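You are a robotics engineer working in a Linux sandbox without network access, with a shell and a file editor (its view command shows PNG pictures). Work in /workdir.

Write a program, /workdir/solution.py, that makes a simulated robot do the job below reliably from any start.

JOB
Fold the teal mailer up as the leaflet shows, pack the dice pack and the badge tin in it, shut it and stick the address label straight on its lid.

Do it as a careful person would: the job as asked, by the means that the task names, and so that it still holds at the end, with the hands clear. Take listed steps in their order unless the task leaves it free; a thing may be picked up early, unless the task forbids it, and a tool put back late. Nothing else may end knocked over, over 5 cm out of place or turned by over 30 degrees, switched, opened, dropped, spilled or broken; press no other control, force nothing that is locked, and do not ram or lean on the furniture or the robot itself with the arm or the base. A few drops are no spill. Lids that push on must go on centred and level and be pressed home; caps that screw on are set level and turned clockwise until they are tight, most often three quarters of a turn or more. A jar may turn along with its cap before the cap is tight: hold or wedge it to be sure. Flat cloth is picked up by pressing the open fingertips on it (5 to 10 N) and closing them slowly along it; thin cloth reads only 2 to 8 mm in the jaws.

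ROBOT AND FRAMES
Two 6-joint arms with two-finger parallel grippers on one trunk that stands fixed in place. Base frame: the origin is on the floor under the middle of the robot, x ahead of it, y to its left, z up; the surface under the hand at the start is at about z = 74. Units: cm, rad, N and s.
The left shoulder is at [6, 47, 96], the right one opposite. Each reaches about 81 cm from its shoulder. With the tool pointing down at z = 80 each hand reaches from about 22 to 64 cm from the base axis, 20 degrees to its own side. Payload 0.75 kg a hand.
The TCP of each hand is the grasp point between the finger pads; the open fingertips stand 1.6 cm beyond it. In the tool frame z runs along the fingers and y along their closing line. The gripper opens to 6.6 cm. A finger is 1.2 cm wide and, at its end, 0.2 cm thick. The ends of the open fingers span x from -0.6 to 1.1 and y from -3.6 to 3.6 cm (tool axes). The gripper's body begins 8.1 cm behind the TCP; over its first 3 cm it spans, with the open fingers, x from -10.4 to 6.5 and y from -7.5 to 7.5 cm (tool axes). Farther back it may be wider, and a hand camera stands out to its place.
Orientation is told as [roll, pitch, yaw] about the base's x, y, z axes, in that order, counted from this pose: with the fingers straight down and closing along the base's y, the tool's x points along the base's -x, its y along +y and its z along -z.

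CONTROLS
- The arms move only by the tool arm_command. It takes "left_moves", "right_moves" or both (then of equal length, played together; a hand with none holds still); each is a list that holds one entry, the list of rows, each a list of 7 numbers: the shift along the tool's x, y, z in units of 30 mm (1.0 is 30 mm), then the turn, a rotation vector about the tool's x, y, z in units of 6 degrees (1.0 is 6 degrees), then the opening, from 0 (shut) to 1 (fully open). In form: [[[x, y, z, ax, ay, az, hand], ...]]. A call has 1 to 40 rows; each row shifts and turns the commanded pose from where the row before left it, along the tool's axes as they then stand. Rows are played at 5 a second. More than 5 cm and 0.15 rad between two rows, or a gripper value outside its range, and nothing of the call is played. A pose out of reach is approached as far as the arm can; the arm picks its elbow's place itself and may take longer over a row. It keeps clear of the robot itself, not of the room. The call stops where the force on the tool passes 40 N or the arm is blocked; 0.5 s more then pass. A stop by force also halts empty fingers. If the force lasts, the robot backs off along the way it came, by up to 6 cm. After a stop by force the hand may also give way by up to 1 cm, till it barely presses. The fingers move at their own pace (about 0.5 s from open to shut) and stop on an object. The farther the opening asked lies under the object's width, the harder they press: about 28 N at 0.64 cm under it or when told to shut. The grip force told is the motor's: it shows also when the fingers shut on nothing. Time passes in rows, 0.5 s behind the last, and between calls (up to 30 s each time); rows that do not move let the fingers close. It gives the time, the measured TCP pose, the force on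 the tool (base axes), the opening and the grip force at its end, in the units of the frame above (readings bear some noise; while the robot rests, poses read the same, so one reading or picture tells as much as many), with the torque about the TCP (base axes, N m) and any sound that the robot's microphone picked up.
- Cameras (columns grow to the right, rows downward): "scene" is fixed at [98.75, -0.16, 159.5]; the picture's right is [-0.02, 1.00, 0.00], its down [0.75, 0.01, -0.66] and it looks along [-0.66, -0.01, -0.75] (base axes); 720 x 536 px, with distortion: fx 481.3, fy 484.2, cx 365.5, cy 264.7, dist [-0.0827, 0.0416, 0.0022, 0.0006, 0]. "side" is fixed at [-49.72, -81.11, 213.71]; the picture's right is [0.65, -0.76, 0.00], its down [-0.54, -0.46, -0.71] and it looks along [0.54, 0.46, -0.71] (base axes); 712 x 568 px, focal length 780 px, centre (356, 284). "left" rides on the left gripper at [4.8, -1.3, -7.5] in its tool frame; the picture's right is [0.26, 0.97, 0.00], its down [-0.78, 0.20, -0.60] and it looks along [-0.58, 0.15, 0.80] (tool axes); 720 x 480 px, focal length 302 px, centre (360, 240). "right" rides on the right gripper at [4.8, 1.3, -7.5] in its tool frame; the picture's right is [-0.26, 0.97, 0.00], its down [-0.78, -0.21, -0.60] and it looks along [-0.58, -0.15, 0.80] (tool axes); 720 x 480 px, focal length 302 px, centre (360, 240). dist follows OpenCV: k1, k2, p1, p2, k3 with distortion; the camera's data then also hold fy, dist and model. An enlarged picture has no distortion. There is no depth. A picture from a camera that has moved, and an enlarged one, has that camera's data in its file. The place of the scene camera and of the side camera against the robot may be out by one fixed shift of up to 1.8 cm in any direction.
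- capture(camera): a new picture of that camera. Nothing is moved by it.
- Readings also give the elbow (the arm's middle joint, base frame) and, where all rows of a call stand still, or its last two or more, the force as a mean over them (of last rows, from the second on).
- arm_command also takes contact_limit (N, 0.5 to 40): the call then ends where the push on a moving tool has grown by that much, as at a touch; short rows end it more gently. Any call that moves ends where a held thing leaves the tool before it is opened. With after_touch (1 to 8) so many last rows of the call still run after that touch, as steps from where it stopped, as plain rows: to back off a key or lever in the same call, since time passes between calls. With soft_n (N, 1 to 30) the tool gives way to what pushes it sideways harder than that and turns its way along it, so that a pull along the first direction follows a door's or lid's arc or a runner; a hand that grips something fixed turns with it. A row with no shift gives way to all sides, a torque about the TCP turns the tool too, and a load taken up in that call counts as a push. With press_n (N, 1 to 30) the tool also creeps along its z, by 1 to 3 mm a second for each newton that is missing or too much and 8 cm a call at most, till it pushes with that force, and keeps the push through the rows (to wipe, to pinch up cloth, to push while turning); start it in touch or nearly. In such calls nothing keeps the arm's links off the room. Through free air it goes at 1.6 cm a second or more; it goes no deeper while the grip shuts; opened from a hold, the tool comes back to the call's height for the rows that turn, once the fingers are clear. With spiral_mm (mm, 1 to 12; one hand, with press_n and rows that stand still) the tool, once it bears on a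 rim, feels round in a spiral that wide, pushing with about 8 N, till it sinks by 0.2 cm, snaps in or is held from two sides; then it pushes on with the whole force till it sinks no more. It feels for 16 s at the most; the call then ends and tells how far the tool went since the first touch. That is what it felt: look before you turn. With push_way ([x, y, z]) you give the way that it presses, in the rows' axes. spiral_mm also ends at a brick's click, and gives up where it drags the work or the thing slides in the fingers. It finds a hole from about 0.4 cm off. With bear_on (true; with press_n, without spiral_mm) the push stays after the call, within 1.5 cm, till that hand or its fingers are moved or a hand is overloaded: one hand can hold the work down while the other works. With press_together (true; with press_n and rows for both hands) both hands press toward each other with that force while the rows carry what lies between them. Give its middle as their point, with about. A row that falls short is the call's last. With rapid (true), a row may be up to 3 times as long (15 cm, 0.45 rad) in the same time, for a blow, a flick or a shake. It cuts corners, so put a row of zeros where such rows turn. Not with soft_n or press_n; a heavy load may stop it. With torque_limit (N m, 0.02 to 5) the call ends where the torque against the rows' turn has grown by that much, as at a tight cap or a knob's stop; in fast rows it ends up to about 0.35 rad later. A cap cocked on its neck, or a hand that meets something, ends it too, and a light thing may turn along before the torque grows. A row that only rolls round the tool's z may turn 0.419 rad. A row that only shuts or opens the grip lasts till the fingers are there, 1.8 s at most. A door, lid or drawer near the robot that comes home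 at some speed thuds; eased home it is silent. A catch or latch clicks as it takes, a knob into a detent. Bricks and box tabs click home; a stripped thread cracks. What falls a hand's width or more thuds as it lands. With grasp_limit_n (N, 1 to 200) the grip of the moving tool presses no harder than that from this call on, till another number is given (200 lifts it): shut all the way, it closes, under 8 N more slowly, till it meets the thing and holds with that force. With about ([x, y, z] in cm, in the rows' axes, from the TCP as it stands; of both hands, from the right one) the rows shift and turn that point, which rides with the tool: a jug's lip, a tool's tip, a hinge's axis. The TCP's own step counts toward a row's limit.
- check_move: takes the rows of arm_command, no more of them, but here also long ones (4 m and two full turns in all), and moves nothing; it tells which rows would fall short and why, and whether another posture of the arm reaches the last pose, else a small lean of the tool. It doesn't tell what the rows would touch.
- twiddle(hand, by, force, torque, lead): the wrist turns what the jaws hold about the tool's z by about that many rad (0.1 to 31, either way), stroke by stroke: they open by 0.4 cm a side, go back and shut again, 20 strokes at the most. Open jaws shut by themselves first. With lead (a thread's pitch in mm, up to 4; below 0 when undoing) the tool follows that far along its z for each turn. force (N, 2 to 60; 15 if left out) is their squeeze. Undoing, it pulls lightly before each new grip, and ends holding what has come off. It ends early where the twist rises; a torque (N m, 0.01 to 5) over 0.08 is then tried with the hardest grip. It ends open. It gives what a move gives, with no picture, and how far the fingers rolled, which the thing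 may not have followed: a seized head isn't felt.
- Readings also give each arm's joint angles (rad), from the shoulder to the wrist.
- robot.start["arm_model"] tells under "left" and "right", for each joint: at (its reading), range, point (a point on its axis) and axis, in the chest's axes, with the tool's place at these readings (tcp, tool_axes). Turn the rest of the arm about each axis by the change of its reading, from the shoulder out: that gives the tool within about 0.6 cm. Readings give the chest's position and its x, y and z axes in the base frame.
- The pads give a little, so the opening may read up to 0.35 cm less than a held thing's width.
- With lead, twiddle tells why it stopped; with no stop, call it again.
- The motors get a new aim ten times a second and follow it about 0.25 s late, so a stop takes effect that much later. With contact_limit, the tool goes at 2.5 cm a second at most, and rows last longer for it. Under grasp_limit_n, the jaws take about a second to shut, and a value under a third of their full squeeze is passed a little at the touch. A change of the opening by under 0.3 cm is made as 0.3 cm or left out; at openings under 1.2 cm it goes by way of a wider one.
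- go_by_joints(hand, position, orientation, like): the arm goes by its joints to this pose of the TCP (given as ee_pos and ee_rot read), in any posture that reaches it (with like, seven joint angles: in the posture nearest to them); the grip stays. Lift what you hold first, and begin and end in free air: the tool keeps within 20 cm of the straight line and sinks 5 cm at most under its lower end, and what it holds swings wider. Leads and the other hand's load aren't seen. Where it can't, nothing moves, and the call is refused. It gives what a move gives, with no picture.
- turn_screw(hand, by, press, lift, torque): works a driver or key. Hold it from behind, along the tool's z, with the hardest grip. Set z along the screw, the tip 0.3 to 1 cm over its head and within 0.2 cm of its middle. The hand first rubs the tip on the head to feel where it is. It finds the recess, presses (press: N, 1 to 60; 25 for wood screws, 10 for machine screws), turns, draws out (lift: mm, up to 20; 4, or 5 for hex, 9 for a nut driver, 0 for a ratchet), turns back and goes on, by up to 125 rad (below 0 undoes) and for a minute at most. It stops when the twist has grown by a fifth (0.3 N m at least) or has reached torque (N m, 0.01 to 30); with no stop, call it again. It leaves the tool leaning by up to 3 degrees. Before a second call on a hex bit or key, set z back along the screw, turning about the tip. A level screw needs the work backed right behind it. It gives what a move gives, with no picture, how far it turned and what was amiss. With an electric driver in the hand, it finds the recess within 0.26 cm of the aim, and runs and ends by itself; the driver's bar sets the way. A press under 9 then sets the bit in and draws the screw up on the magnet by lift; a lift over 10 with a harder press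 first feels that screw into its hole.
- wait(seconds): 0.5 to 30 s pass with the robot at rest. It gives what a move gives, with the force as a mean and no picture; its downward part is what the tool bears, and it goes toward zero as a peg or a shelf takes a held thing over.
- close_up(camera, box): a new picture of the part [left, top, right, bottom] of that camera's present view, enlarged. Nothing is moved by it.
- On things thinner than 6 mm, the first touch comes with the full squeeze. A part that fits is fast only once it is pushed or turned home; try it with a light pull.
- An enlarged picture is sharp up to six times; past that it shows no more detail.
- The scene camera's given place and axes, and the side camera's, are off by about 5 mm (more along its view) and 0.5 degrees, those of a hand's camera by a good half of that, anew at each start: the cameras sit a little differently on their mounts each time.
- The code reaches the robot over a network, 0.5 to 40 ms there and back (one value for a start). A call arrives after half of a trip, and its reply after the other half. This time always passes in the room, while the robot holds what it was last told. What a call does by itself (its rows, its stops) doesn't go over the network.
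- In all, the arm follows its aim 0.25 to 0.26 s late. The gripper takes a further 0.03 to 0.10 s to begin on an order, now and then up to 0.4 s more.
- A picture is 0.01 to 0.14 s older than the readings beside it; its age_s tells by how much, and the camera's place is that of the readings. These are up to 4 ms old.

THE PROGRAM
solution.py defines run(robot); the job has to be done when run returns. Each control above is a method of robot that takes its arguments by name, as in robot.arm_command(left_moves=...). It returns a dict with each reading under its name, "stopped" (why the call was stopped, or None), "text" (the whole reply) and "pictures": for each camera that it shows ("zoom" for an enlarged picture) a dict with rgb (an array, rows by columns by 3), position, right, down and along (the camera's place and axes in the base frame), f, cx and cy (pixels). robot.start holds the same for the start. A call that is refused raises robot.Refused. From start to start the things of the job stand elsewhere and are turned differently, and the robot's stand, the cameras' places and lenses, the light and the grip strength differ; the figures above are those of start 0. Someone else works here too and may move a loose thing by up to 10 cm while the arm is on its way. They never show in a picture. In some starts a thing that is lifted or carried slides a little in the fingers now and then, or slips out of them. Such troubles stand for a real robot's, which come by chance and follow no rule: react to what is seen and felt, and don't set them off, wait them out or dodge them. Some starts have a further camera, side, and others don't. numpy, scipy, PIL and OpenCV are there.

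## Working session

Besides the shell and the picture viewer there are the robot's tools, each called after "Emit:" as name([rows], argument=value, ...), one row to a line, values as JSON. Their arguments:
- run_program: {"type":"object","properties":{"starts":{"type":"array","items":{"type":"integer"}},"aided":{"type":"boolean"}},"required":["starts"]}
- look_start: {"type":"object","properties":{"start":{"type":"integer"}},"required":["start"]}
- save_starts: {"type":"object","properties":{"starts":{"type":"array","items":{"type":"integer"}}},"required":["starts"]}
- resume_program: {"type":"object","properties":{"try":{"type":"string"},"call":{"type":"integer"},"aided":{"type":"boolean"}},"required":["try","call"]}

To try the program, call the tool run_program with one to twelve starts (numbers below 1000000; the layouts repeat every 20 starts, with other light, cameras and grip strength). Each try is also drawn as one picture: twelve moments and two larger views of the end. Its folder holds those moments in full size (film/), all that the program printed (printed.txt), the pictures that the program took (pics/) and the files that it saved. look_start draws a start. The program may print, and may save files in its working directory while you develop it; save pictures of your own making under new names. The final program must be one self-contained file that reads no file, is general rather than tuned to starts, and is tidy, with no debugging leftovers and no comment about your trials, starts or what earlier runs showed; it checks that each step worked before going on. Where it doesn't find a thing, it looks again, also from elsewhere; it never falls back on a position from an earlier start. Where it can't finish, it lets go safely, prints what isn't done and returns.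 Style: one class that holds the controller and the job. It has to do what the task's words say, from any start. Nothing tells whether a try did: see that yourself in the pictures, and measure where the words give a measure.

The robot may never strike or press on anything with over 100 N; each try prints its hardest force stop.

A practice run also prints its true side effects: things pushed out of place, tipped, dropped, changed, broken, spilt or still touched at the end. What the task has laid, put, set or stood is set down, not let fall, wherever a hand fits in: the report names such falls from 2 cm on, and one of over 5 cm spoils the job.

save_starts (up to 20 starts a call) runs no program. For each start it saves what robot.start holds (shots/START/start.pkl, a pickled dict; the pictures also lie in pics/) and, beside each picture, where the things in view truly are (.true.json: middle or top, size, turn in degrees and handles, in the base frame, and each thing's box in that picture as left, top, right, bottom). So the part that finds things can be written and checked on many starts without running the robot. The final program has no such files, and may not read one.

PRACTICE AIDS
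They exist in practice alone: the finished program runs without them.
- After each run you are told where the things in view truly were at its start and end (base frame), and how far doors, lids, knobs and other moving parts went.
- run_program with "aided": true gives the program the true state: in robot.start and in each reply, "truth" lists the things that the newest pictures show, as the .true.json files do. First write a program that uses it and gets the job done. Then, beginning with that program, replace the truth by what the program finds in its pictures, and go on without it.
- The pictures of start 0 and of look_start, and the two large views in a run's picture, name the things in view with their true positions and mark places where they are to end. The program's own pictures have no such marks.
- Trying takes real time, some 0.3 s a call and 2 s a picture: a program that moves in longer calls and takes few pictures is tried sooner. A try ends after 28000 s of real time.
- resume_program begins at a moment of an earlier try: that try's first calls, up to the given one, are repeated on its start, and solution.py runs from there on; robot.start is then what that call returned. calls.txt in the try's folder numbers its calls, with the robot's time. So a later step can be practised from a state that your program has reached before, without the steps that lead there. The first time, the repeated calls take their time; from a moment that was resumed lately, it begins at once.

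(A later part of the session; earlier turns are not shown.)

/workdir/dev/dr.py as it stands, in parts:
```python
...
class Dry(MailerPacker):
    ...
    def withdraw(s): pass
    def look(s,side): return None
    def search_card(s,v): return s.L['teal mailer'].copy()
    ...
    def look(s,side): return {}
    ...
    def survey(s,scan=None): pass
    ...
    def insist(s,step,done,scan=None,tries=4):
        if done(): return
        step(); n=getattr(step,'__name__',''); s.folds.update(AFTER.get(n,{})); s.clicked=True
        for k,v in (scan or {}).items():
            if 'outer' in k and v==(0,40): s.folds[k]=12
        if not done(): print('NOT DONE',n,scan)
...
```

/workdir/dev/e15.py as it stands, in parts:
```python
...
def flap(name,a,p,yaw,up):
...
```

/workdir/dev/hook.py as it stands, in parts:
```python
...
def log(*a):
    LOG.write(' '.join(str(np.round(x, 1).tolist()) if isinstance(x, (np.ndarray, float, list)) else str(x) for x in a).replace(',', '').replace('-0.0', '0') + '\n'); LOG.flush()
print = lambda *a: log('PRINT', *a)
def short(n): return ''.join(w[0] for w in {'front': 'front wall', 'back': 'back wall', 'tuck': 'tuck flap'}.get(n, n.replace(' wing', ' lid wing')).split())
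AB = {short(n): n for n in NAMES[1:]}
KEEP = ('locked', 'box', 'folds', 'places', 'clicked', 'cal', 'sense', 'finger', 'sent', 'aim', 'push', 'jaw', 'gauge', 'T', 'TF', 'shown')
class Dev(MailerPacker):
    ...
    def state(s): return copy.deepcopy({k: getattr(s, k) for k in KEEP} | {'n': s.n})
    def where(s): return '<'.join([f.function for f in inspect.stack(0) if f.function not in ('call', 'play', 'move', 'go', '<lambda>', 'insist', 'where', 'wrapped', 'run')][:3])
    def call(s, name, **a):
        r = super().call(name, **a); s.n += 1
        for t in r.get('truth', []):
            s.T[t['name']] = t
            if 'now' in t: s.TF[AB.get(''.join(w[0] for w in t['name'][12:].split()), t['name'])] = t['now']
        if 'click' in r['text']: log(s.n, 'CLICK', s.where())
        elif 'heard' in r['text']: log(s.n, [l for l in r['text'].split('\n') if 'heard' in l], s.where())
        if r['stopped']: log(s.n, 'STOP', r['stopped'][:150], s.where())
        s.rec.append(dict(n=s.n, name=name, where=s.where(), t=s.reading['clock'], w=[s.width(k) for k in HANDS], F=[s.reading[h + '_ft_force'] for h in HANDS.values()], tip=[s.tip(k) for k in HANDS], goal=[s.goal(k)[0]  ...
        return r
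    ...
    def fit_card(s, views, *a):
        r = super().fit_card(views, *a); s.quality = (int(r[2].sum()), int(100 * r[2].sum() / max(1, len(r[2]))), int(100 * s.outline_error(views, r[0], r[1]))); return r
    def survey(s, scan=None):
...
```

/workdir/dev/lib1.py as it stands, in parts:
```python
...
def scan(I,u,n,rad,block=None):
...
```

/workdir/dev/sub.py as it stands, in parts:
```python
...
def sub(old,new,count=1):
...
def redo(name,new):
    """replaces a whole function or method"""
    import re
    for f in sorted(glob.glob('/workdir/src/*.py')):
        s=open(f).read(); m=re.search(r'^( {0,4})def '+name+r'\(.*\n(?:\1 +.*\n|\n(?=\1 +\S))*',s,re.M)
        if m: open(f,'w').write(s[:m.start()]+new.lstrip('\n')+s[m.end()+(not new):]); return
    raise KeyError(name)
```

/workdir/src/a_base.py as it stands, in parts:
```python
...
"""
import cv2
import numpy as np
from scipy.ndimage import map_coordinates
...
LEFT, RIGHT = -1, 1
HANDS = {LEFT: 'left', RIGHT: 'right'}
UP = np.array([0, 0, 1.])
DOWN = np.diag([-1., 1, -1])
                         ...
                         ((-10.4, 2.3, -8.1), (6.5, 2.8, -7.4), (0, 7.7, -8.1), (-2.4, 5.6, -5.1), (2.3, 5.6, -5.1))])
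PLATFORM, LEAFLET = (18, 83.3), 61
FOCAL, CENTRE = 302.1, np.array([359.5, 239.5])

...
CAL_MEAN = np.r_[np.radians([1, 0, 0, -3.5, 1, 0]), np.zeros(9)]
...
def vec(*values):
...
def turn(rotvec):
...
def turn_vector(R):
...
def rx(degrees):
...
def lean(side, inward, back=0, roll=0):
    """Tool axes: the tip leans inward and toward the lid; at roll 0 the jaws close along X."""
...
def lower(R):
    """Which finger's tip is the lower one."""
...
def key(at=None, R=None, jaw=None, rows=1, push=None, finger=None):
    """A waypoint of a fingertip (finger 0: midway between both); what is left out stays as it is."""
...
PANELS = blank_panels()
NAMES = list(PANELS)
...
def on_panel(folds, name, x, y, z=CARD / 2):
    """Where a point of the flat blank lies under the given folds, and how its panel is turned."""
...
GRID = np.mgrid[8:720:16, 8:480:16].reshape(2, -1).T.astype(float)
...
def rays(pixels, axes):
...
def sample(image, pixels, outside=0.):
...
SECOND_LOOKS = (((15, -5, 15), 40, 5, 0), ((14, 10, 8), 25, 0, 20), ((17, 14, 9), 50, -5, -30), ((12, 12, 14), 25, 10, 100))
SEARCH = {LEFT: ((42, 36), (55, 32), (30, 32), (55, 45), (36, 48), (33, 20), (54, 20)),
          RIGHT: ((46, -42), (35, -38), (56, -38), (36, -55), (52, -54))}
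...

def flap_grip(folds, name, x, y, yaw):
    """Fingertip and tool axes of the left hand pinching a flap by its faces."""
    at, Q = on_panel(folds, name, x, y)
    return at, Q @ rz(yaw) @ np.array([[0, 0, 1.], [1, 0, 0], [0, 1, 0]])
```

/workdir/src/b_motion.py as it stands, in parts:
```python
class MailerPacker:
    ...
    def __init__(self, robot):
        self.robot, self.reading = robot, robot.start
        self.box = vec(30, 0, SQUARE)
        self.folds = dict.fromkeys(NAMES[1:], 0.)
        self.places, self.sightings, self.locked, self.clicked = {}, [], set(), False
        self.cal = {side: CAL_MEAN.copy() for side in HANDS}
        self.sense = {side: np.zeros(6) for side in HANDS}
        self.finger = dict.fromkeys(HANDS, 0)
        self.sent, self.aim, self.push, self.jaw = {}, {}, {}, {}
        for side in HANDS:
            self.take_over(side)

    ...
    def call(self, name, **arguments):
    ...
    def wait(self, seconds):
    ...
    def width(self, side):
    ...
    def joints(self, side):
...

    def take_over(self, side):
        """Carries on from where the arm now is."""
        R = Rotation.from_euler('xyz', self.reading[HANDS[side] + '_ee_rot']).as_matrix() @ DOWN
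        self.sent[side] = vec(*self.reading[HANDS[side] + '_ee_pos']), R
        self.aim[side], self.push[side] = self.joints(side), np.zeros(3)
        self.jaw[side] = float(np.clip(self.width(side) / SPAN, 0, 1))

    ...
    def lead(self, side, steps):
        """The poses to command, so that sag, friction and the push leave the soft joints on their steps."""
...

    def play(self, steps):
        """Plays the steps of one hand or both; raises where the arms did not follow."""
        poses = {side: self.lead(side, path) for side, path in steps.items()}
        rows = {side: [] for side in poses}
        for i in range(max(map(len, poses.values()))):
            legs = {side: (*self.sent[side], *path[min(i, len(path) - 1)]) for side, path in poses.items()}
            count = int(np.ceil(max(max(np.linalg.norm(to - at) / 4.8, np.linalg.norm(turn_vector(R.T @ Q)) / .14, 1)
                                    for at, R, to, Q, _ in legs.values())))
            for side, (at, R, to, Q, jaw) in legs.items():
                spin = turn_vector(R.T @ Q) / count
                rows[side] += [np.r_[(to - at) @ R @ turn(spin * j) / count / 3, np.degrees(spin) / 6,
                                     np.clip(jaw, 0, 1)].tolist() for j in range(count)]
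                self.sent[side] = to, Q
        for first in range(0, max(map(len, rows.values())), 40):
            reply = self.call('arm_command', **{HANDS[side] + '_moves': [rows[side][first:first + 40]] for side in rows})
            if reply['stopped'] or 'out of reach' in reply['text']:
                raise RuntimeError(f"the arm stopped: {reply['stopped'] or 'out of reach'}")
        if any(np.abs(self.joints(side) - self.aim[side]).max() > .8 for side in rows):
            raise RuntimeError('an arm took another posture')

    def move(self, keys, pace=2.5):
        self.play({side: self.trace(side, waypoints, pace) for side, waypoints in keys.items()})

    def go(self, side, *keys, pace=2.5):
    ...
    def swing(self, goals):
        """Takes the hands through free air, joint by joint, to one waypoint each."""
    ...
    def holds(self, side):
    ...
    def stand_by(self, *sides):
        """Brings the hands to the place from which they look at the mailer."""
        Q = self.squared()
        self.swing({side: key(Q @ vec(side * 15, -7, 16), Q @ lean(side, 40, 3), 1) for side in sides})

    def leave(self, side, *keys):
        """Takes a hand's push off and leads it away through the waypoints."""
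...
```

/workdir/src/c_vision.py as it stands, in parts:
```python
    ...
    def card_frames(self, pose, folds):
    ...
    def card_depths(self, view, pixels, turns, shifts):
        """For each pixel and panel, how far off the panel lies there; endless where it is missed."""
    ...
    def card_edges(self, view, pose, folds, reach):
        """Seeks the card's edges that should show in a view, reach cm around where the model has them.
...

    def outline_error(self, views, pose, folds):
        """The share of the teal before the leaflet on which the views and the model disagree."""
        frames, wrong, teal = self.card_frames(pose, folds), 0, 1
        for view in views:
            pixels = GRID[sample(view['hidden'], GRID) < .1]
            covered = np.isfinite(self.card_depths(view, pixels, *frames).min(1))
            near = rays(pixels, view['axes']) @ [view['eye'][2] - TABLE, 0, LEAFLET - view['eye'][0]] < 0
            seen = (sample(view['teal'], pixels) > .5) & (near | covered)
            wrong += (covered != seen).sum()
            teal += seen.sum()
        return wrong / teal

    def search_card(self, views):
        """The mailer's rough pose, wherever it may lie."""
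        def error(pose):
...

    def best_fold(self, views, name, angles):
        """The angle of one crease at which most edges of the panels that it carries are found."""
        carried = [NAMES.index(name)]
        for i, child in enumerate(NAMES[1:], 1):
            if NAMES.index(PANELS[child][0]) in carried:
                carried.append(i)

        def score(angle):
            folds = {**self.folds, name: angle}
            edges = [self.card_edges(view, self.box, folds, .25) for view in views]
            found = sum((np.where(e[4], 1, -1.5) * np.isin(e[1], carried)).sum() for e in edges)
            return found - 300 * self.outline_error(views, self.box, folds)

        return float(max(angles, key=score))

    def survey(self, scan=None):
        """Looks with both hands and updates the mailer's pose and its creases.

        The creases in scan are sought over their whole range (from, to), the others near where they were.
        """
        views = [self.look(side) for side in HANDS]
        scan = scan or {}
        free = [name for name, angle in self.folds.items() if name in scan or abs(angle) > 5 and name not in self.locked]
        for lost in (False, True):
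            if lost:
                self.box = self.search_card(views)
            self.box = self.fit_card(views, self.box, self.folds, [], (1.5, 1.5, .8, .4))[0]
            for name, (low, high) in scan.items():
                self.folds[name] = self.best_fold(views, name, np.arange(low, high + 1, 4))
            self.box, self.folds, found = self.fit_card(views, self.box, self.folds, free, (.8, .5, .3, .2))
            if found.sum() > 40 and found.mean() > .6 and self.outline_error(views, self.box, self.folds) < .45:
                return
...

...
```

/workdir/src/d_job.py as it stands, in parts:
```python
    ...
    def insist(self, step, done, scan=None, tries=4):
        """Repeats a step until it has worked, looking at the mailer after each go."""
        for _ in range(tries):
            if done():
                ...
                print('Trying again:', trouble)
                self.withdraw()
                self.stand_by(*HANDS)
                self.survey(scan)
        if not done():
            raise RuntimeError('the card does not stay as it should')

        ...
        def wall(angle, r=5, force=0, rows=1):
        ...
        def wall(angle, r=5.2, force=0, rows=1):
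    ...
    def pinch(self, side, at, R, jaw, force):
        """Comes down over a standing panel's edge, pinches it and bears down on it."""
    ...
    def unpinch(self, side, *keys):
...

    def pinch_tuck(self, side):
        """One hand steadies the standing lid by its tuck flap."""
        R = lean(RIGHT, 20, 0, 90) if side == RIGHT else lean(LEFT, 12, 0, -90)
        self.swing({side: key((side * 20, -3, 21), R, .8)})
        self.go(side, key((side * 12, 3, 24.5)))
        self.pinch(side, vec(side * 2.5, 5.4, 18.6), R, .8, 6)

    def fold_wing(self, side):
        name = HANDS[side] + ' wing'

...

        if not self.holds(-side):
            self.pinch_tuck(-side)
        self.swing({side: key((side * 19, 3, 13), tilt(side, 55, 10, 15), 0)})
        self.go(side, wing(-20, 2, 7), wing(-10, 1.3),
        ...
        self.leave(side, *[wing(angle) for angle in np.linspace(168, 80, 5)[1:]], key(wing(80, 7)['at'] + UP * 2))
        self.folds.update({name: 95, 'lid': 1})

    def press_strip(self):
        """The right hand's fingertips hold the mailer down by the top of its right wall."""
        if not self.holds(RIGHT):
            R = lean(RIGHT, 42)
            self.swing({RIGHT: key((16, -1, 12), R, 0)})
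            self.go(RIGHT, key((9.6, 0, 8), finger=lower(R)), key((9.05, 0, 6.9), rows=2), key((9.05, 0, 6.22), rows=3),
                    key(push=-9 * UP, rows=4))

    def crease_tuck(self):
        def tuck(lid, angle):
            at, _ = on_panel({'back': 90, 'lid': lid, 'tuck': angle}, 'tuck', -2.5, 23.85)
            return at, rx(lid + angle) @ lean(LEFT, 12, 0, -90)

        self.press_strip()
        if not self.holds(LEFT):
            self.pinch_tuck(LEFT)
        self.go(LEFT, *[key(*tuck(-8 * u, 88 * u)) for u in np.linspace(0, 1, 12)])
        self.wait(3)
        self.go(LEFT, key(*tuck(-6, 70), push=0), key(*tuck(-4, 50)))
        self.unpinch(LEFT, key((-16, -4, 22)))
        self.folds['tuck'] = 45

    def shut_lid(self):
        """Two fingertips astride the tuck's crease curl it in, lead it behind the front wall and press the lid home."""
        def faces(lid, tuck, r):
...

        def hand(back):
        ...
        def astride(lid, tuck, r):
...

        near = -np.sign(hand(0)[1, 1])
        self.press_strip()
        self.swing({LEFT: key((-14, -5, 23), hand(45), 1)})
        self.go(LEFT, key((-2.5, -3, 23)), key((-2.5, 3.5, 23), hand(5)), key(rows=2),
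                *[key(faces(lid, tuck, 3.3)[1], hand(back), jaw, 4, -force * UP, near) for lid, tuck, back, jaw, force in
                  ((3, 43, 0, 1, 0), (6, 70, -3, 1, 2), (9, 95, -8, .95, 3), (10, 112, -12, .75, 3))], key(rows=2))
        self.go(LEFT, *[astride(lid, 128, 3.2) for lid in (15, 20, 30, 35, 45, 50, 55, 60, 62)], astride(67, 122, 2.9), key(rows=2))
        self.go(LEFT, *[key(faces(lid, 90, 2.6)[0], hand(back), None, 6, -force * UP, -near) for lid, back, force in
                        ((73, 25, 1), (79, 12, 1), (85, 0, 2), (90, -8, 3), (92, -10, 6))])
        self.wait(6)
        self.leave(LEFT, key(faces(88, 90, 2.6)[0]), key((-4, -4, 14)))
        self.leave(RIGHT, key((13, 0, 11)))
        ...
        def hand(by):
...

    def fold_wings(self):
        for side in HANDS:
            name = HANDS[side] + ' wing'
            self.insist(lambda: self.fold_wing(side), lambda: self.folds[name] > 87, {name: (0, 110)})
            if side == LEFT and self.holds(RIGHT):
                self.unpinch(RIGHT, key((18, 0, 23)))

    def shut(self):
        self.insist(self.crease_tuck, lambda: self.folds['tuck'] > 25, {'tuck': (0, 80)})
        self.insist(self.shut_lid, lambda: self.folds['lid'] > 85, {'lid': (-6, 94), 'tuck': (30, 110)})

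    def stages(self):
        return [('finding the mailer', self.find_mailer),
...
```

```bash
cd /workdir && python3 - <<'E'
import sys; sys.path.insert(0,'dev')
from sub import *
redo('outline_error','''
    def outline_error(self, views, pose, folds):
        """The share of the teal, the leaflet's apart, on which the views and the model disagree."""
        frames, wrong, teal = self.card_frames(pose, folds), 0, 1
        for view in views:
            pixels = GRID[sample(view['hidden'], GRID) < .1]
            covered = np.isfinite(self.card_depths(view, pixels, *frames).min(1))
            ways = rays(pixels, view['axes'])
            ahead = view['eye'] + ways * (LEAFLET[0] - view['eye'][0]) / np.maximum(ways[:, :1], 1e-3)
            seen = (sample(view['teal'], pixels) > .5) & (covered | (np.abs(ahead - LEAFLET) > (1, 25, 17)).any(1))
            wrong += (covered != seen).sum()
            teal += seen.sum()
        return wrong / teal
''')
sub("(18, 83.3), 61\n","(18, 83.3), np.array([63, -7, 91.])\n")
redo('best_fold','''
    def scan_folds(self, views, scan):
        """The folds that fit the views best, with the creases in scan tried over their ranges (from, to)."""
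        moved = []
        for i, name in enumerate(NAMES[1:], 1):
            if name in scan or NAMES.index(PANELS[name][0]) in moved:
                moved.append(i)

        def score(folds):
            edges = [self.card_edges(view, self.box, folds, .25) for view in views]
            found = sum((np.where(e[4], 1, -1.5) * np.isin(e[1], moved)).sum() for e in edges)
            return found - 300 * self.outline_error(views, self.box, folds)

        ends = []
        for folds in (self.folds, {**self.folds, **{name: low for name, (low, _) in scan.items()}})[:len(scan)]:
            for name, (low, high) in scan.items():
                folds = max(({**folds, name: float(angle)} for angle in range(low, high + 1, 4)), key=score)
            ends.append(folds)
        return max(ends, key=score, default=self.folds)
''')
sub("""            for name, (low, high) in scan.items():
                self.folds[name] = self.best_fold(views, name, np.arange(low, high + 1, 4))
""","""            self.folds = self.scan_folds(views, scan)
""")
sub("""        self.swing({side: key(Q @ vec(side * 15, -7, 16), Q @ lean(side, 40, 3), 1) for side in sides})""",
"""        (x, y, z), by = self.outlook
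        self.swing({side: key(Q @ vec(side * x, y, z), Q @ lean(side, by, 3), 1) for side in sides})""")
sub("""        self.cal = {side: CAL_MEAN.copy() for side in HANDS}
""","""        self.outlook = LOW_OUTLOOK
        self.cal = {side: CAL_MEAN.copy() for side in HANDS}
""")
sub("SEARCH = {LEFT","LOW_OUTLOOK, HIGH_OUTLOOK = ((15, -7, 16), 40), ((19, -4, 22), 58)\nSEARCH = {LEFT")
sub("KEEP = ('locked',","KEEP = ('outlook', 'locked',")
sub("""                self.withdraw()
                self.stand_by(*HANDS)
                self.survey(scan)
""","""                self.withdraw()
                self.box = self.search_card([self.look(side) for side in HANDS])
                self.stand_by(*HANDS)
                self.survey(scan)
""")
redo('pinch_tuck','''
    def pinch_tuck(self, side):
        """One hand takes the raised lid by its tuck flap."""
        at, R = tuck_grip(side, self.folds['lid'], self.folds['tuck'])
        before = at - R[:, 2] * 6
        self.swing({side: key(before + [side * 16, -7, 0], R, .8)})
        self.go(side, key(before + [side * 8, -2.4, .5]))
        self.pinch(side, at, R, .8, 6)
''')
sub('''def flap_grip(''','''def tuck_grip(side, lid, tuck):
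    """Fingertip and tool axes of a hand pinching the tuck flap from beyond its edge."""
    at, _ = on_panel({'back': 90, 'lid': lid, 'tuck': tuck}, 'tuck', side * 2.5, 23.85)
    return at, rx(lid + tuck) @ (lean(RIGHT, 20, 0, 90) if side == RIGHT else lean(LEFT, 12, 0, -90))


def flap_grip(''')
redo('crease_tuck','''
    def crease_tuck(self):
        """Bends the tuck flap square; it springs half way back."""
        self.press_strip()
        if not self.holds(LEFT):
            self.pinch_tuck(LEFT)
        self.go(LEFT, *[key(*tuck_grip(LEFT, *folds))
                        for folds in np.linspace((self.folds['lid'], self.folds['tuck']), (-8, 88), 12)])
        self.wait(3)
        self.go(LEFT, key(*tuck_grip(LEFT, -6, 70), push=0), key(*tuck_grip(LEFT, -4, 50)))
        self.unpinch(LEFT, key((-16, -4, 22)))
        self.folds.update({'lid': 1, 'tuck': 45})
''')
s=open('src/d_job.py').read()
a=s.index("        near = -np.sign(hand(0)[1, 1])"); b=s.index("        self.go(LEFT, *[key(faces(lid, 90, 2.6)")
s=s[:a]+'''        near = -np.sign(hand(0)[1, 1])
        first, back = self.folds['lid'] + self.folds['back'] - 90, min(self.folds['lid'], 30)
        lids, tucks = np.linspace(first + 1, min(first + 9, 45), 4), np.linspace(self.folds['tuck'], 112, 4)
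        above = faces(first, tucks[0], 3)[1] + [0, .3, 4]
        self.press_strip()
        self.swing({LEFT: key(above + [-12, -7, 1], hand(45), 1)})
        self.go(LEFT, key(above + [0, -5, 1]), key(above, hand(back + 4), finger=near), key(rows=2),
                *[key(faces(lid, tuck, 3)[1], hand(back - less), jaw, 4, -force * UP) for lid, tuck, less, jaw, force in
                  zip(lids, tucks, (0, 3, 8, 12), (1, 1, .95, .75), (0, 2, 3, 3))], key(rows=2))
        self.go(LEFT, *[astride(lid, 128, 3.2) for lid in np.linspace(lids[-1] + 5, 62, 9)], astride(67, 122, 2.9), key(rows=2))
'''+s[b:]
open('src/d_job.py','w').write(s)
sub("""    def fold_wings(self):
""","""    def fold_wings(self):
        self.outlook = HIGH_OUTLOOK
""")
sub("{name: (0, 110)})\n            if side == LEFT","{name: (0, 110), 'lid': (-10, 18)})\n            if side == LEFT")
redo('shut','''
    def shut(self):
        self.insist(lambda: self.shut_lid() if self.folds['tuck'] > 25 else self.crease_tuck(), lambda: self.folds['lid'] > 85,
                    {'lid': (-10, 94), 'tuck': (-20, 110)}, tries=8)
''')
sub("""        if done(): return
        step(); n""","""        if done(): return
        if 'tuck' in (scan or {}): step()
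        step(); n""")
E
python3 dev/dr.py 14 .5 12,13,14 2>&1 | cut -c1-200 | tail -30;  PEEK=shut_lid,8,right dev/mk 12 99 057
```

```text
14 fold_wing<insist:1088 24 rsing=0.26
14 leave<fold_wing:508 9 rsing=0.26
rows 970
057_start14 call 283
```

Emit:
resume_program(try="057_start14", call=283, aided=true)

```text
start 14: the program ran to its end; ended at 880 s after 47 calls; force stops 0; side effects: none; picture: runs/059_start14/film.png
truly, at the start (base frame, cm): teal mailer middle [32.6, 1.7, 74.1], turned -103.0 degrees; dice pack middle [39.8, 39.2, 74.9], turned -36.0 degrees; teal mailer inside top [33.0, 1.7, 74.3], turned -103.0 degrees; badge tin middle [49.3, 39.2, 74.8], turned -11.0 degrees; address label middle [34.6, -36.4, 81.5], turned -88.0 degrees; teal mailer right back ear middle [38.1, -11.1, 74.1], turned to 0.0 degrees (shut 90.0, open 0.0); teal mailer right outer wall middle [29.9, -10.3, 74.1], turned to -0.0 degrees (shut 90.0, open 0.0); teal mailer right wall top middle [29.2, -13.5, 74.1], turned to 0.0 degrees (shut 90.0, open 0.0); teal mailer right inner wall middle [28.5, -16.6, 74.1], turned to 0.0 degrees (shut 90.0, open 0.0); teal mailer back wall middle [40.7, -0.1, 74.1], turned to -0.0 degrees (shut 90.0, open 0.0); teal mailer right front ear middle [22.1, -7.6, 74.1], turned to -0.0 degrees (shut 90.0, open 0.0); teal mailer right lid wing middle [46.5, -12.0, 74.1], turned to 0.0 degrees (shut 90.0, open 0.0); teal mailer left inner wall middle [36.6, 20.1, 74.1], turned to 0.0 degrees (shut 90.0, open 0.0); teal mailer left wall top middle [35.9, 17.0, 74.1], turned to 0.0 degrees (shut 90.0, open 0.0); teal mailer lid middle [48.7, -1.8, 74.1], turned to -0.0 degrees (shut 90.0, open 0.0); teal mailer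 front wall middle [24.4, 3.5, 74.1], turned to 0.0 degrees (shut 90.0, open 0.0)
truly, at the end (base frame, cm): teal mailer middle [38.3, 2.0, 74.1], turned -84.0 degrees; dice pack middle [37.8, 5.1, 75.2], turned -174.0 degrees; teal mailer inside top [38.7, 2.0, 74.3], turned -84.0 degrees; badge tin middle [38.5, -0.8, 75.1], turned -70.0 degrees; address label middle [34.6, -36.4, 81.5], turned -88.0 degrees; teal mailer left lid wing middle [40.5, 10.1, 85.3], turned to 100.1 degrees (shut 90.0, open 0.0); label feeder middle [39.4, -36.3, 77.7], turned -88.0 degrees; teal mailer left wall top middle [37.4, 11.0, 80.0], turned to 91.8 degrees (shut 90.0, open 0.0); teal mailer tuck flap middle [43.2, 2.5, 93.1], turned to -0.8 degrees (shut 90.0, open 0.0); teal mailer right lid wing middle [42.1, -5.3, 85.3], turned to 103.4 degrees (shut 90.0, open 0.0); teal mailer left outer wall middle [37.4, 11.3, 77.1], turned to 89.5 degrees (shut 90.0, open 0.0); teal mailer left front ear middle [34.4, 10.6, 77.0], turned to 89.5 degrees (shut 90.0, open 0.0); teal mailer left inner wall middle [37.4, 10.6, 77.1], turned to 87.5 degrees (shut 90.0, open 0.0); teal mailer right wall top middle [39.3, -7.0, 80.0], turned to 92.2 degrees (shut 90.0, open 0.0); teal mailer lid middle [43.4, 2.5, 85.3], turned to 1.5 degrees (shut 90.0, open 0.0); teal mailer right front ear middle [36.2, -7.3, 77.0], turned to 89.5 degrees (shut 90.0, open 0.0)
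truly, parts that move: teal mailer right back ear turns from 90 (shut) to 0 (open) degrees: 0 at the start, -36.1 to 160.7 on the way, 89.5 at the end; teal mailer right outer wall turns from 90 (shut) to 0 (open) degrees: -0 at the start, -0 to 90.5 on the way, 89.5 at the end; teal mailer right wall top turns from 90 (shut) to 0 (open) degrees: 0 at the start, 0 to 99 on the way, 92.2 at the end; teal mailer right inner wall turns from 90 (shut) to 0 (open) degrees: 0 at the start, 0 to 111.1 on the way, 87.1 at the end; teal mailer back wall turns from 90 (shut) to 0 (open) degrees: -0 at the start, -0 to 90.7 on the way, 90.7 at the end; teal mailer right front ear turns from 90 (shut) to 0 (open) degrees: -0 at the start, -30.2 to 162.4 on the way, 89.5 at the end; teal mailer right lid wing turns from 90 (shut) to 0 (open) degrees: 0 at the start, 0 to 172 on the way, 103.4 at the end; teal mailer left inner wall turns from 90 (shut) to 0 (open) degrees: 0 at the start, 0 to 109.7 on the way, 87.5 at the end
```

```bash
cd /workdir && dev/l; dev/rd . 284 330 | head -30
```

```text
/workdir/runs/059_start14
== 12 folding the wings @283 t=746 cpu=0
293 leave [0 0.0 0.4] 327 88 27 | l 4/1 llw 101/100
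305 leave [0.2 0.3 -0.2] 279 83 39 | l 7/4 rlw 65/100
312 leave [0.4 0.3 0.1] 281 86 39 | l 7/5 rlw 61/103
319 leave [0.2 0.3 0.2] 283 87 36 | l 7/5 rlw 61/103
326 leave [0.3 0.3 -0.3] 283 88 34 | l 8/5 rlw 61/104
PRINT Not done: folding the wings shutting the lid sticking the label on (the card does not stay as it should).
END 330 t 880.3
284 swing 753 | L w6.61 F 7 -5 -2 @ -14.9 -7.3 15.8 e -0.1 0.1 -0.2 | R w5.28 F 1 1 -7 @ 20.5 -1.7 24.3 e -0.1 -0.1 0.1
285 pinch_tuck 754 | L w6.61 F 7 -5 -3 @ -14.9 -7.3 15.8 e -0.1 0.1 -0.2 | R w5.28 F -10 -8 -4 @ 12.5 2.8 24.8 e -0.0 -0.2 0.1
286 pinch 759 | L w6.61 F 6 -3 -2 @ -14.9 -7.3 15.8 e -0.1 0.0 -0.2 | R w0.17 F -1 -0 10 @ 2.5 5.3 18.5 e 0.0 -0.1 -0.1
287 swing 761 | L w0.00 F -5 1 3 @ -18.9 3.2 12.9 e 0.1 0.2 -0.1 | R w0.17 F -1 -0 9 @ 2.5 5.4 18.5 e 0.0 -0.0 -0.1
288 fold_wing 766 | L w0.00 F -11 8 3 @ -5.0 4.4 11.2 e -0.1 0.2 -0.1 | R w0.17 F -1 1 10 @ 2.6 5.4 18.5 e 0.1 -0.0 -0.1
289 wait 771 | L w0.00 F -8 6 2 @ -4.9 4.5 11.3 e -0.0 0.3 -0.1 | R w0.17 F -0 0 10 @ 2.6 5.5 18.5 e 0.1 0.1 -0.1
290 leave 773 | L w0.00 F 10 -4 -7 @ -15.9 3.8 13.3 e -0.0 0.4 -0.1 | R w0.17 F 0 -0 9 @ 2.6 5.5 18.5 e 0.1 0.1 -0.1
291 swing 775 | L w6.61 F 10 -4 -3 @ -18.8 -4.3 22.0 e 0.1 0.1 -0.0 | R w0.17 F -0 1 10 @ 2.6 5.5 18.5 e 0.1 0.1 -0.1
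294 leave 781 | L w6.61 F 8 -2 -4 @ -18.8 -4.6 21.9 e 0.0 0.0 -0.1 | R w3.29 F 10 8 1 @ 18.0 -0.0 23.0 e 0.0 -0.0 0.0
295 swing 789 | L w6.61 F 5 -2 -3 @ -18.9 -4.7 22.0 e 0.0 0.0 0.0 | R w6.58 F 10 4 -3 @ 19.0 -3.3 22.0 e -0.1 0.0 0.0
296 swing 793 | L w5.28 F -8 6 -5 @ -19.7 -2.7 24.4 e 0.1 0.1 -0.1 | R w6.58 F 8 4 -3 @ 19.0 -3.4 22.0 e -0.1 0.0 -0.0
297 pinch_tuck 794 | L w5.28 F -10 9 -4 @ -11.7 1.7 24.9 e 0.0 -0.1 -0.1 | R w6.58 F 7 3 -3 @ 19.0 -3.4 22.0 e -0.1 0.0 0.0
298 pinch 799 | L w0.17 F 2 -3 8 @ -2.5 4.5 18.1 e -0.0 -0.1 -0.5 | R w6.58 F 6 2 -3 @ 19.1 -3.4 22.0 e -0.1 -0.1 -0.0
299 swing 801 | L w0.17 F 2 -3 9 @ -2.5 4.5 18.1 e -0.0 -0.1 -0.5 | R w0.00 F -8 -4 2 @ 18.8 2.9 13.0 e -0.2 -0.1 0.0
300 fold_wing 806 | L w0.17 F 2 -3 8 @ -2.6 4.6 18.1 e -0.1 0.0 -0.5 | R w0.00 F -9 -8 3 @ 5.0 4.3 11.3 e 0.1 0.1 -0.1
301 wait 811 | L w0.17 F 2 -3 9 @ -2.6 4.6 18.0 e -0.1 0.0 -0.5 | R w0.00 F -8 -7 3 @ 5.0 4.4 11.3 e 0.1 0.1 -0.1
302 leave 813 | L w0.17 F 1 -2 9 @ -2.6 4.6 18.0 e -0.1 0.0 -0.5 | R w0.00 F 11 5 -7 @ 15.8 3.6 13.5 e -0.1 0.2 0.1
303 swing 815 | L w0.17 F 1 -1 9 @ -2.6 4.6 18.0 e -0.1 0.0 -0.5 | R w6.61 F 7 3 -4 @ 19.0 -3.5 21.9 e -0.1 -0.1 -0.1
306 swing 819 | L w0.17 F 2 -2 9 @ -2.2 4.2 18.0 e -0.1 0.0 -0.5 | R w0.00 F -7 -3 3 @ 19.1 3.1 12.9 e 0.1 0.1 -0.1
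307 fold_wing 824 | L w0.21 F 2 -2 7 @ -2.4 4.4 18.0 e -0.3 0.2 -0.5 | R w0.00 F -10 -9 4 @ 4.8 4.0 11.2 e -0.1 -0.2 -0.1
308 wait 828 | L w0.21 F 2 -1 8 @ -2.4 4.4 18.0 e -0.3 0.2 -0.5 | R w0.00 F -10 -7 3 @ 4.8 4.1 11.2 e -0.2 -0.1 -0.2
309 leave 831 | L w0.21 F 1 -1 8 @ -2.4 4.4 18.0 e -0.3 0.2 -0.5 | R w0.00 F 11 5 -8 @ 15.9 3.5 13.5 e -0.0 0.1 0.1
310 swing 833 | L w0.21 F 1 -0 8 @ -2.4 4.4 18.0 e -0.3 0.2 -0.5 | R w6.61 F 6 4 -5 @ 19.0 -3.9 22.0 e -0.0 -0.0 0.0
313 swing 836 | L w0.21 F 1 -1 7 @ -2.3 4.0 18.0 e -0.3 0.2 -0.5 | R w0.00 F -8 -2 4 @ 19.2 2.9 13.0 e 0.2 -0.1 0.0
314 fold_wing 841 | L w0.21 F 2 -1 8 @ -2.3 4.1 18.0 e -0.3 0.3 -0.5 | R w0.00 F -11 -8 4 @ 4.6 3.7 11.2 e -0.3 -0.5 -0.2
315 wait 846 | L w0.21 F 2 -2 9 @ -2.4 4.2 18.0 e -0.4 0.4 -0.5 | R w0.00 F -10 -6 4 @ 4.5 3.8 11.1 e -0.4 -0.5 -0.2
316 leave 848 | L w0.21 F 2 -1 9 @ -2.4 4.2 18.0 e -0.4 0.4 -0.5 | R w0.00 F 10 6 -8 @ 15.8 3.5 13.5 e -0.1 0.1 0.1
317 swing 850 | L w0.21 F 1 -0 9 @ -2.4 4.1 18.0 e -0.4 0.3 -0.5 | R w6.61 F 11 5 -3 @ 18.8 -4.0 22.0 e -0.2 0.2 0.0
320 swing 854 | L w0.21 F -1 -1 9 @ -2.2 4.1 18.0 e -0.4 0.3 -0.6 | R w0.00 F -8 -4 3 @ 18.9 3.1 13.2 e -0.1 0.1 0.2
321 fold_wing 859 | L w0.21 F 2 -1 8 @ -2.3 4.1 18.0 e -0.5 0.4 -0.6 | R w0.00 F -11 -10 4 @ 4.7 3.8 11.2 e -0.2 -0.4 -0.2
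```

```bash
cd /workdir && python3 dev/ov.py 059 293 305
```

```text
(no output)
```

View /workdir/v/a.png

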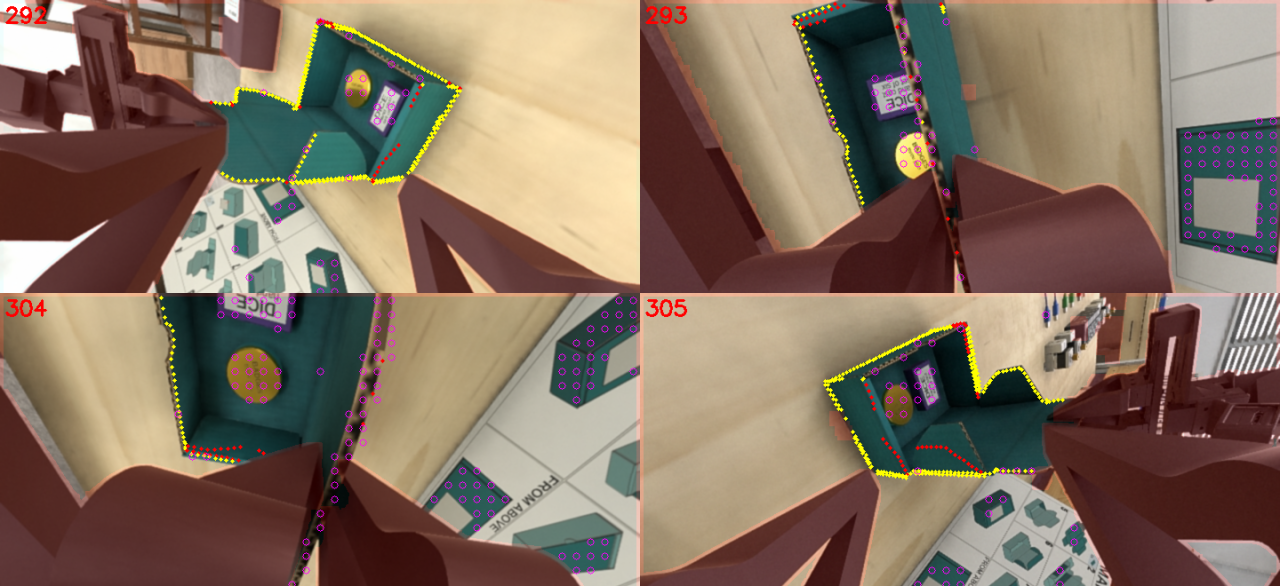

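```bash
cd /workdir && python3 - <<'E'
import sys; sys.path.insert(0,'dev')
from sub import *
sub("""        if not self.holds(-side):
            self.pinch_tuck(-side)
""","""        self.pinch_tuck(-side)
""")
sub("""        self.folds.update({name: 95, 'lid': 1})
""","""        self.unpinch(-side, key((-side * 17, -2, 23)))
        self.folds[name] = 99
""")
sub("""            if side == LEFT and self.holds(RIGHT):
                self.unpinch(RIGHT, key((18, 0, 23)))
""","")
sub("""        if not self.holds(LEFT):
            self.pinch_tuck(LEFT)
""","""        self.pinch_tuck(LEFT)
""")
redo('press_strip','''
    def press_strip(self):
        """The right hand's fingertips hold the mailer down by the top of its right wall."""
        R = lean(RIGHT, 42)
        self.swing({RIGHT: key((16, -1, 12), R, 0)})
        self.go(RIGHT, key((9.6, 0, 8), finger=lower(R)), key((9.05, 0, 6.9), rows=2), key((9.05, 0, 6.22), rows=3),
                key(push=-9 * UP, rows=4))
''')
sub("""        self.unpinch(LEFT, key((-16, -4, 22)))
""","""        self.unpinch(LEFT, key((-16, -4, 22)))
        self.leave(RIGHT, key((13, 0, 11)))
""")
sub("self.folds) < .45:","self.folds) < .5:")
E
PEEK=shut_lid,8,right dev/mk 12 99 057
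```

```text
057_start14 call 283
```

Emit:
resume_program(try="057_start14", call=283, aided=true)

```text
start 14: the program ran to its end; ended at 1187 s after 201 calls; force stops 0; side effects: none; picture: runs/060_start14/film.png
truly, at the start (base frame, cm): teal mailer middle [32.6, 1.7, 74.1], turned -103.0 degrees; dice pack middle [39.8, 39.2, 74.9], turned -36.0 degrees; teal mailer inside top [33.0, 1.7, 74.3], turned -103.0 degrees; badge tin middle [49.3, 39.2, 74.8], turned -11.0 degrees; address label middle [34.6, -36.4, 81.5], turned -88.0 degrees; teal mailer right back ear middle [38.1, -11.1, 74.1], turned to 0.0 degrees (shut 90.0, open 0.0); teal mailer right outer wall middle [29.9, -10.3, 74.1], turned to -0.0 degrees (shut 90.0, open 0.0); teal mailer right wall top middle [29.2, -13.5, 74.1], turned to 0.0 degrees (shut 90.0, open 0.0); teal mailer right inner wall middle [28.5, -16.6, 74.1], turned to 0.0 degrees (shut 90.0, open 0.0); teal mailer back wall middle [40.7, -0.1, 74.1], turned to -0.0 degrees (shut 90.0, open 0.0); teal mailer right front ear middle [22.1, -7.6, 74.1], turned to -0.0 degrees (shut 90.0, open 0.0); teal mailer right lid wing middle [46.5, -12.0, 74.1], turned to 0.0 degrees (shut 90.0, open 0.0); teal mailer left inner wall middle [36.6, 20.1, 74.1], turned to 0.0 degrees (shut 90.0, open 0.0); teal mailer left wall top middle [35.9, 17.0, 74.1], turned to 0.0 degrees (shut 90.0, open 0.0); teal mailer lid middle [48.7, -1.8, 74.1], turned to -0.0 degrees (shut 90.0, open 0.0); teal mailer front wall middle [24.4, 3.5, 74.1], turned to 0.0 degrees (shut 90.0, open 0.0)
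truly, at the end (base frame, cm): teal mailer middle [39.4, 1.7, 74.1], turned -97.0 degrees; dice pack middle [39.2, 4.9, 75.2], turned 174.0 degrees; teal mailer inside top [39.8, 1.7, 74.3], turned -97.0 degrees; badge tin middle [38.7, -1.1, 75.1], turned -82.0 degrees; address label middle [34.6, -36.4, 81.5], turned -88.0 degrees; label feeder middle [39.4, -36.3, 77.7], turned -88.0 degrees; teal mailer left lid wing middle [40.7, 9.5, 82.7], turned to 99.6 degrees (shut 90.0, open 0.0); teal mailer left wall top middle [40.5, 10.7, 80.0], turned to 90.5 degrees (shut 90.0, open 0.0); teal mailer right lid wing middle [38.8, -6.1, 82.7], turned to 100.1 degrees (shut 90.0, open 0.0); teal mailer tuck flap middle [35.6, 2.2, 87.2], turned to 69.0 degrees (shut 90.0, open 0.0); teal mailer right wall top middle [38.2, -7.2, 80.0], turned to 91.9 degrees (shut 90.0, open 0.0); teal mailer left outer wall middle [40.5, 11.0, 77.1], turned to 89.5 degrees (shut 90.0, open 0.0); teal mailer right outer wall middle [38.2, -7.5, 77.1], turned to 89.5 degrees (shut 90.0, open 0.0); teal mailer right inner wall middle [38.3, -6.8, 77.1], turned to 87.4 degrees (shut 90.0, open 0.0); teal mailer lid middle [41.4, 1.5, 84.0], turned to 40.8 degrees (shut 90.0, open 0.0); teal mailer front wall middle [34.0, 2.4, 77.1], turned to 89.5 degrees (shut 90.0, open 0.0)
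truly, parts that move: teal mailer right back ear turns from 90 (shut) to 0 (open) degrees: 0 at the start, 0 to 0 on the way, 0 at the end; teal mailer right outer wall turns from 90 (shut) to 0 (open) degrees: -0 at the start, -0 to 90.2 on the way, 89.5 at the end; teal mailer right wall top turns from 90 (shut) to 0 (open) degrees: 0 at the start, 0 to 92.3 on the way, 91.9 at the end; teal mailer right inner wall turns from 90 (shut) to 0 (open) degrees: 0 at the start, 0 to 87.4 on the way, 87.4 at the end; teal mailer back wall turns from 90 (shut) to 0 (open) degrees: -0 at the start, -0 to 91.3 on the way, 89.6 at the end; teal mailer right front ear turns from 90 (shut) to 0 (open) degrees: -0 at the start, -0 to 89.5 on the way, 89.5 at the end; teal mailer right lid wing turns from 90 (shut) to 0 (open) degrees: 0 at the start, 0 to 172 on the way, 100.1 at the end; teal mailer left inner wall turns from 90 (shut) to 0 (open) degrees: 0 at the start, 0 to 88.8 on the way, 88.8 at the end
```

```bash
cd /workdir && dev/l
```

```text
/workdir/runs/060_start14
== 12 folding the wings @283 t=746 cpu=0
295 leave [0.0 0.0 0.9] 502 88 18 | l 4/1 llw 100/100
307 leave [0.1 0 0.5] 526 88 18 | l 2/1 rlw 101/100
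== 13 shutting the lid @307 t=823 cpu=5
321 leave [0.0 0.0 0.5] 463 89 24 | l 0/0 tf 44/45
325 L [-2.6 -0.5 21.8] [-0.2 0.2 -0.1] 6.58 [-9 14 -3]
327 L [-2.3 3.8 21.6] [0.2 0.0 -0.1] 6.58 [22 -24 5]
329 L [-2.5 2.0 17.4] [0 0.0 0.1] 6.61 [-16 16 1] l=5 tf=66
331 L [-2.4 1.5 15.2] [0.1 0.2 0.2] 4.97 [-14 11 4] l=9 tf=113
333 L [-2.4 1.5 15.2] [0.1 0.2 0.2] 4.97 [-12 11 4]
335 STOP stopped in row 6 (left hand): the held thing left the tool; the commanded pose is now the measured one shut_lid<shut<<module>
PRINT Trying again: the arm stopped: stopped in row 6 (left hand): the held thing left the tool; the commanded pose is now the measured one
344 shut [0 0.0 0.4] 528 89 26 | l 3/2 tf 66/65
348 L [-2.5 -1.5 20.9] [-0.1 0.2 0.0] 6.54 [-8 14 -4]
350 L [-2.5 2.3 19.5] [0.0 0 -0.1] 6.54 [3 -2 5]
352 L [-2.5 1.1 16.1] [0.0 0 0] 6.54 [-15 15 0] l=5 tf=93
354 L [-2.5 1.0 14.7] [0.0 0.2 0.0] 4.93 [-3 3 6] l=9 tf=115
356 STOP stopped in row 6 (left hand): the held thing left the tool; the commanded pose is now the measured one shut_lid<shut<<module>
PRINT Trying again: the arm stopped: stopped in row 6 (left hand): the held thing left the tool; the commanded pose is now the measured one
365 shut [0 0.0 0.8] 584 89 20 | l 7/7 tf 68/68
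369 L [-2.5 -1.9 20.7] [-0.1 0.2 0.2] 6.61 [-7 11 -2]
371 L [-2.5 1.0 18.3] [0 -0.2 0.1] 6.61 [1 -1 5]
373 L [-2.5 0 15.5] [0.0 -0.2 0] 6.61 [-13 13 0] l=12 tf=95
375 L [-2.4 0 14.3] [0.1 -0.1 0.0] 4.93 [-10 9 3] l=15 tf=113
377 STOP stopped in row 7 (left hand): the held thing left the tool; the commanded pose is now the measured one shut_lid<shut<<module>
PRINT Trying again: the arm stopped: stopped in row 7 (left hand): the held thing left the tool; the commanded pose is now the measured one
386 shut [0.2 0.1 0.4] 596 86 27 | l 10/10 tf 69/68
390 L [-2.4 -2.8 20.5] [0 0 0.3] 6.61 [-6 13 -2]
392 L [-2.6 0.4 17.9] [-0.1 -0.1 0.0] 6.61 [1 -2 4]
394 L [-2.6 -0.6 14.9] [-0.1 -0.3 -0.2] 6.61 [-13 14 0] l=16 tf=97
396 L [-2.6 -0.5 13.9] [-0.1 -0.1 0] 4.97 [-11 12 3] l=19 tf=115
398 STOP stopped in row 6 (left hand): the held thing left the tool; the commanded pose is now the measured one shut_lid<shut<<module>
PRINT Trying again: the arm stopped: stopped in row 6 (left hand): the held thing left the tool; the commanded pose is now the measured one
407 shut [0.1 0.0 1.2] 586 87 32 | l 12/12 tf 69/69
411 L [-2.6 -3.1 20.2] [-0.2 0.0 0.1] 6.61 [-6 13 -4]
413 L [-2.4 0.0 17.9] [0.1 -0.2 0.1] 6.61 [1 -2 4]
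415 L [-2.6 -0.8 14.9] [-0.1 -0.3 -0.1] 6.61 [-11 12 0] l=17 tf=96
417 L [-2.5 -0.7 13.7] [0 -0.1 -0.1] 4.93 [-11 14 2] l=20 tf=114
419 L [-2.5 0.0 12.7] [0.0 0 0.7] 3.18 [6 -9 6] l=31 tf=116
421 L [-2.5 -1.1 11.4] [0 -0.1 0.7] 3.18 [4 -7 5] l=43
423 L [-2.5 -2.1 9.3] [0.0 -0.3 0.0] 3.18 [-4 -1 10] l=60
425 L [-2.5 -2.5 8.2] [0.0 0.1 0.1] 3.18 [-2 1 5] l=67
427 STOP stopped in row 8 (left hand): the held thing left the tool; the commanded pose is now the measured one shut_lid<shut<<module>
PRINT Trying again: the arm stopped: stopped in row 8 (left hand): the held thing left the tool; the commanded pose is now the measured one
436 shut [0 0.1 0.0] 364 88 14 | l 41/41 tf 68/69
440 L [-2.6 -5.7 16.7] [-0.1 0.1 0.1] 6.54 [-6 11 0]
442 L [-2.5 -4.5 12.6] [0.0 -0.2 0.0] 6.54 [-6 9 2] l=43 tf=71
444 L [-2.4 -4.4 10.9] [0.1 -0.7 -0.2] 5.98 [-10 12 2] l=48 tf=91
446 L [-2.4 -4.0 10.5] [0.1 -0.8 -0.2] 4.97 [-10 12 2] l=50 tf=100
448 L [-2.5 -1.8 9.6] [0 -0.2 -0.2] 3.11 [-2 -2 7] l=60 tf=112
450 STOP stopped in row 4 (left hand): the held thing left the tool; the commanded pose is now the measured one shut_lid<shut<<module>
PRINT Trying again: the arm stopped: stopped in row 4 (left hand): the held thing left the tool; the commanded pose is now the measured one
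459 shut [0.0 0 0.0] 352 86 14 | l 41/41 tf 70/69
463 L [-2.5 -5.5 16.9] [-0.1 0.2 0.2] 6.61 [-6 11 1]
465 L [-2.4 -4.4 12.7] [0.1 -0.2 0.0] 6.61 [-6 11 0] l=43 tf=72
467 L [-2.3 -4.3 10.9] [0.2 -0.7 -0.3] 5.95 [-9 12 2] l=48 tf=92
469 L [-2.3 -4.1 10.3] [0.2 -0.9 -0.4] 5.00 [-10 12 2] l=50 tf=100
471 STOP stopped in row 5 (left hand): the held thing left the tool; the commanded pose is now the measured one shut_lid<shut<<module>
PRINT Trying again: the arm stopped: stopped in row 5 (left hand): the held thing left the tool; the commanded pose is now the measured one
480 shut [0.0 0.0 0.3] 350 84 16 | l 41/41 tf 70/69
PRINT Not done: shutting the lid sticking the label on (the card does not stay as it should).
END 484 t 1186.8
```

```bash
cd /workdir && dev/rd . 333 335; python3 - <<'E'
import sys; sys.path.insert(0,'dev')
from sub import *
s=open('src/b_motion.py').read()
a=s.index("    def play(self, steps):"); b=s.index("    def move(self, keys")
s=s[:a]+'''    def send(self, poses):
        """Commands equally many poses of one hand or both; returns those that a harmless stop left over."""
        rows, aims = {side: [] for side in poses}, []
        for i, ends in enumerate(zip(*poses.values())):
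            legs = {side: (*self.sent[side], *end) for side, end in zip(poses, ends)}
            count = int(np.ceil(max(max(np.linalg.norm(to - at) / 4.8, np.linalg.norm(turn_vector(R.T @ Q)) / .14, 1)
                                    for at, R, to, Q, _ in legs.values())))
            aims += [i] * count
            for side, (at, R, to, Q, jaw) in legs.items():
                spin = turn_vector(R.T @ Q) / count
                rows[side] += [np.r_[(to - at) @ R @ turn(spin * j) / count / 3, np.degrees(spin) / 6,
                                     np.clip(jaw, 0, 1)].tolist() for j in range(count)]
                self.sent[side] = to, Q
        for first in range(0, len(aims), 40):
            reply = self.call('arm_command', **{HANDS[side] + '_moves': [rows[side][first:first + 40]] for side in rows})
            let_go = re.search(r'row (\\d+) \\((\\w+) hand\\): the held thing left', reply['stopped'] or '')
            if let_go and self.width(RIGHT if let_go[2] == 'right' else LEFT) > 1.5 and not self.carries:
                i = aims[min(first + int(let_go[1]), len(aims) - 1)]
                rest = {side: poses[side][i:] if side in poses else [(*self.sent[side], self.jaw[side])] * (aims[-1] + 1 - i)
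                        for side in HANDS}
                self.sent = {side: self.read_pose(side) for side in HANDS}
                return rest
            if reply['stopped'] or 'out of reach' in reply['text']:
                raise RuntimeError(f"the arm stopped: {reply['stopped'] or 'out of reach'}")

    def play(self, steps):
        """Plays the steps of one hand or both; raises where the arms did not follow."""
        count = max(map(len, steps.values()))
        poses = {side: self.lead(side, path + path[-1:] * (count - len(path))) for side, path in steps.items()}
        for _ in range(count + 2):
            poses = poses and self.send(poses)
        if any(np.abs(self.joints(side) - self.aim[side]).max() > .8 for side in steps):
            raise RuntimeError('an arm took another posture')

'''+s[b:]
open('src/b_motion.py','w').write(s)
sub("""            if let_go and self.width(RIGHT if let_go[2] == 'right' else LEFT) > 1.5 and not self.carries:""",
"""            if let_go and self.jaw[RIGHT if let_go[2] == 'right' else LEFT] > .1:""")
sub("import cv2\nimport numpy","import re\n\nimport cv2\nimport numpy")
sub('''    def take_over(self, side):
        """Carries on from where the arm now is."""
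        R = Rotation.from_euler('xyz', self.reading[HANDS[side] + '_ee_rot']).as_matrix() @ DOWN
        self.sent[side] = vec(*self.reading[HANDS[side] + '_ee_pos']), R
        self.aim[side], self.push[side] = self.joints(side), np.zeros(3)
''','''    def read_pose(self, side):
        R = Rotation.from_euler('xyz', self.reading[HANDS[side] + '_ee_rot']).as_matrix() @ DOWN
        return vec(*self.reading[HANDS[side] + '_ee_pos']), R

    def take_over(self, side):
        """Carries on from where the arm now is."""
        self.sent[side], self.aim[side], self.push[side] = self.read_pose(side), self.joints(side), np.zeros(3)
''')
sub("log(s.n, 'STOP', r['stopped'][:150], s.where())","log(s.n, 'STOP', r['stopped'][11:75], s.where())")
sub("print = lambda *a: log('PRINT', *a)","print = lambda *a: log('PRINT', *[str(x)[:90] for x in a])")
sub("'insist', 'where',","'insist', 'send', '<module>', 'where',")
E
dev/mk 13 99 060
```

```text
333 shut_lid 891 | L w4.97 F -12 11 4 @ -2.4 1.5 15.2 e 0.1 0.2 0.2 | R w0.00 F -1 -1 14 @ 9.1 0.0 6.0 e 0.1 0.0 -0.2
335 shut_lid 893 | L w3.04 F -0 0 1 @ -2.2 1.7 14.0 e 0.3 0.5 1.2 | R w0.00 F -2 -1 1 @ 9.2 0.1 6.1 e 0.1 0.1 -0.1
060_start14 call 307
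```

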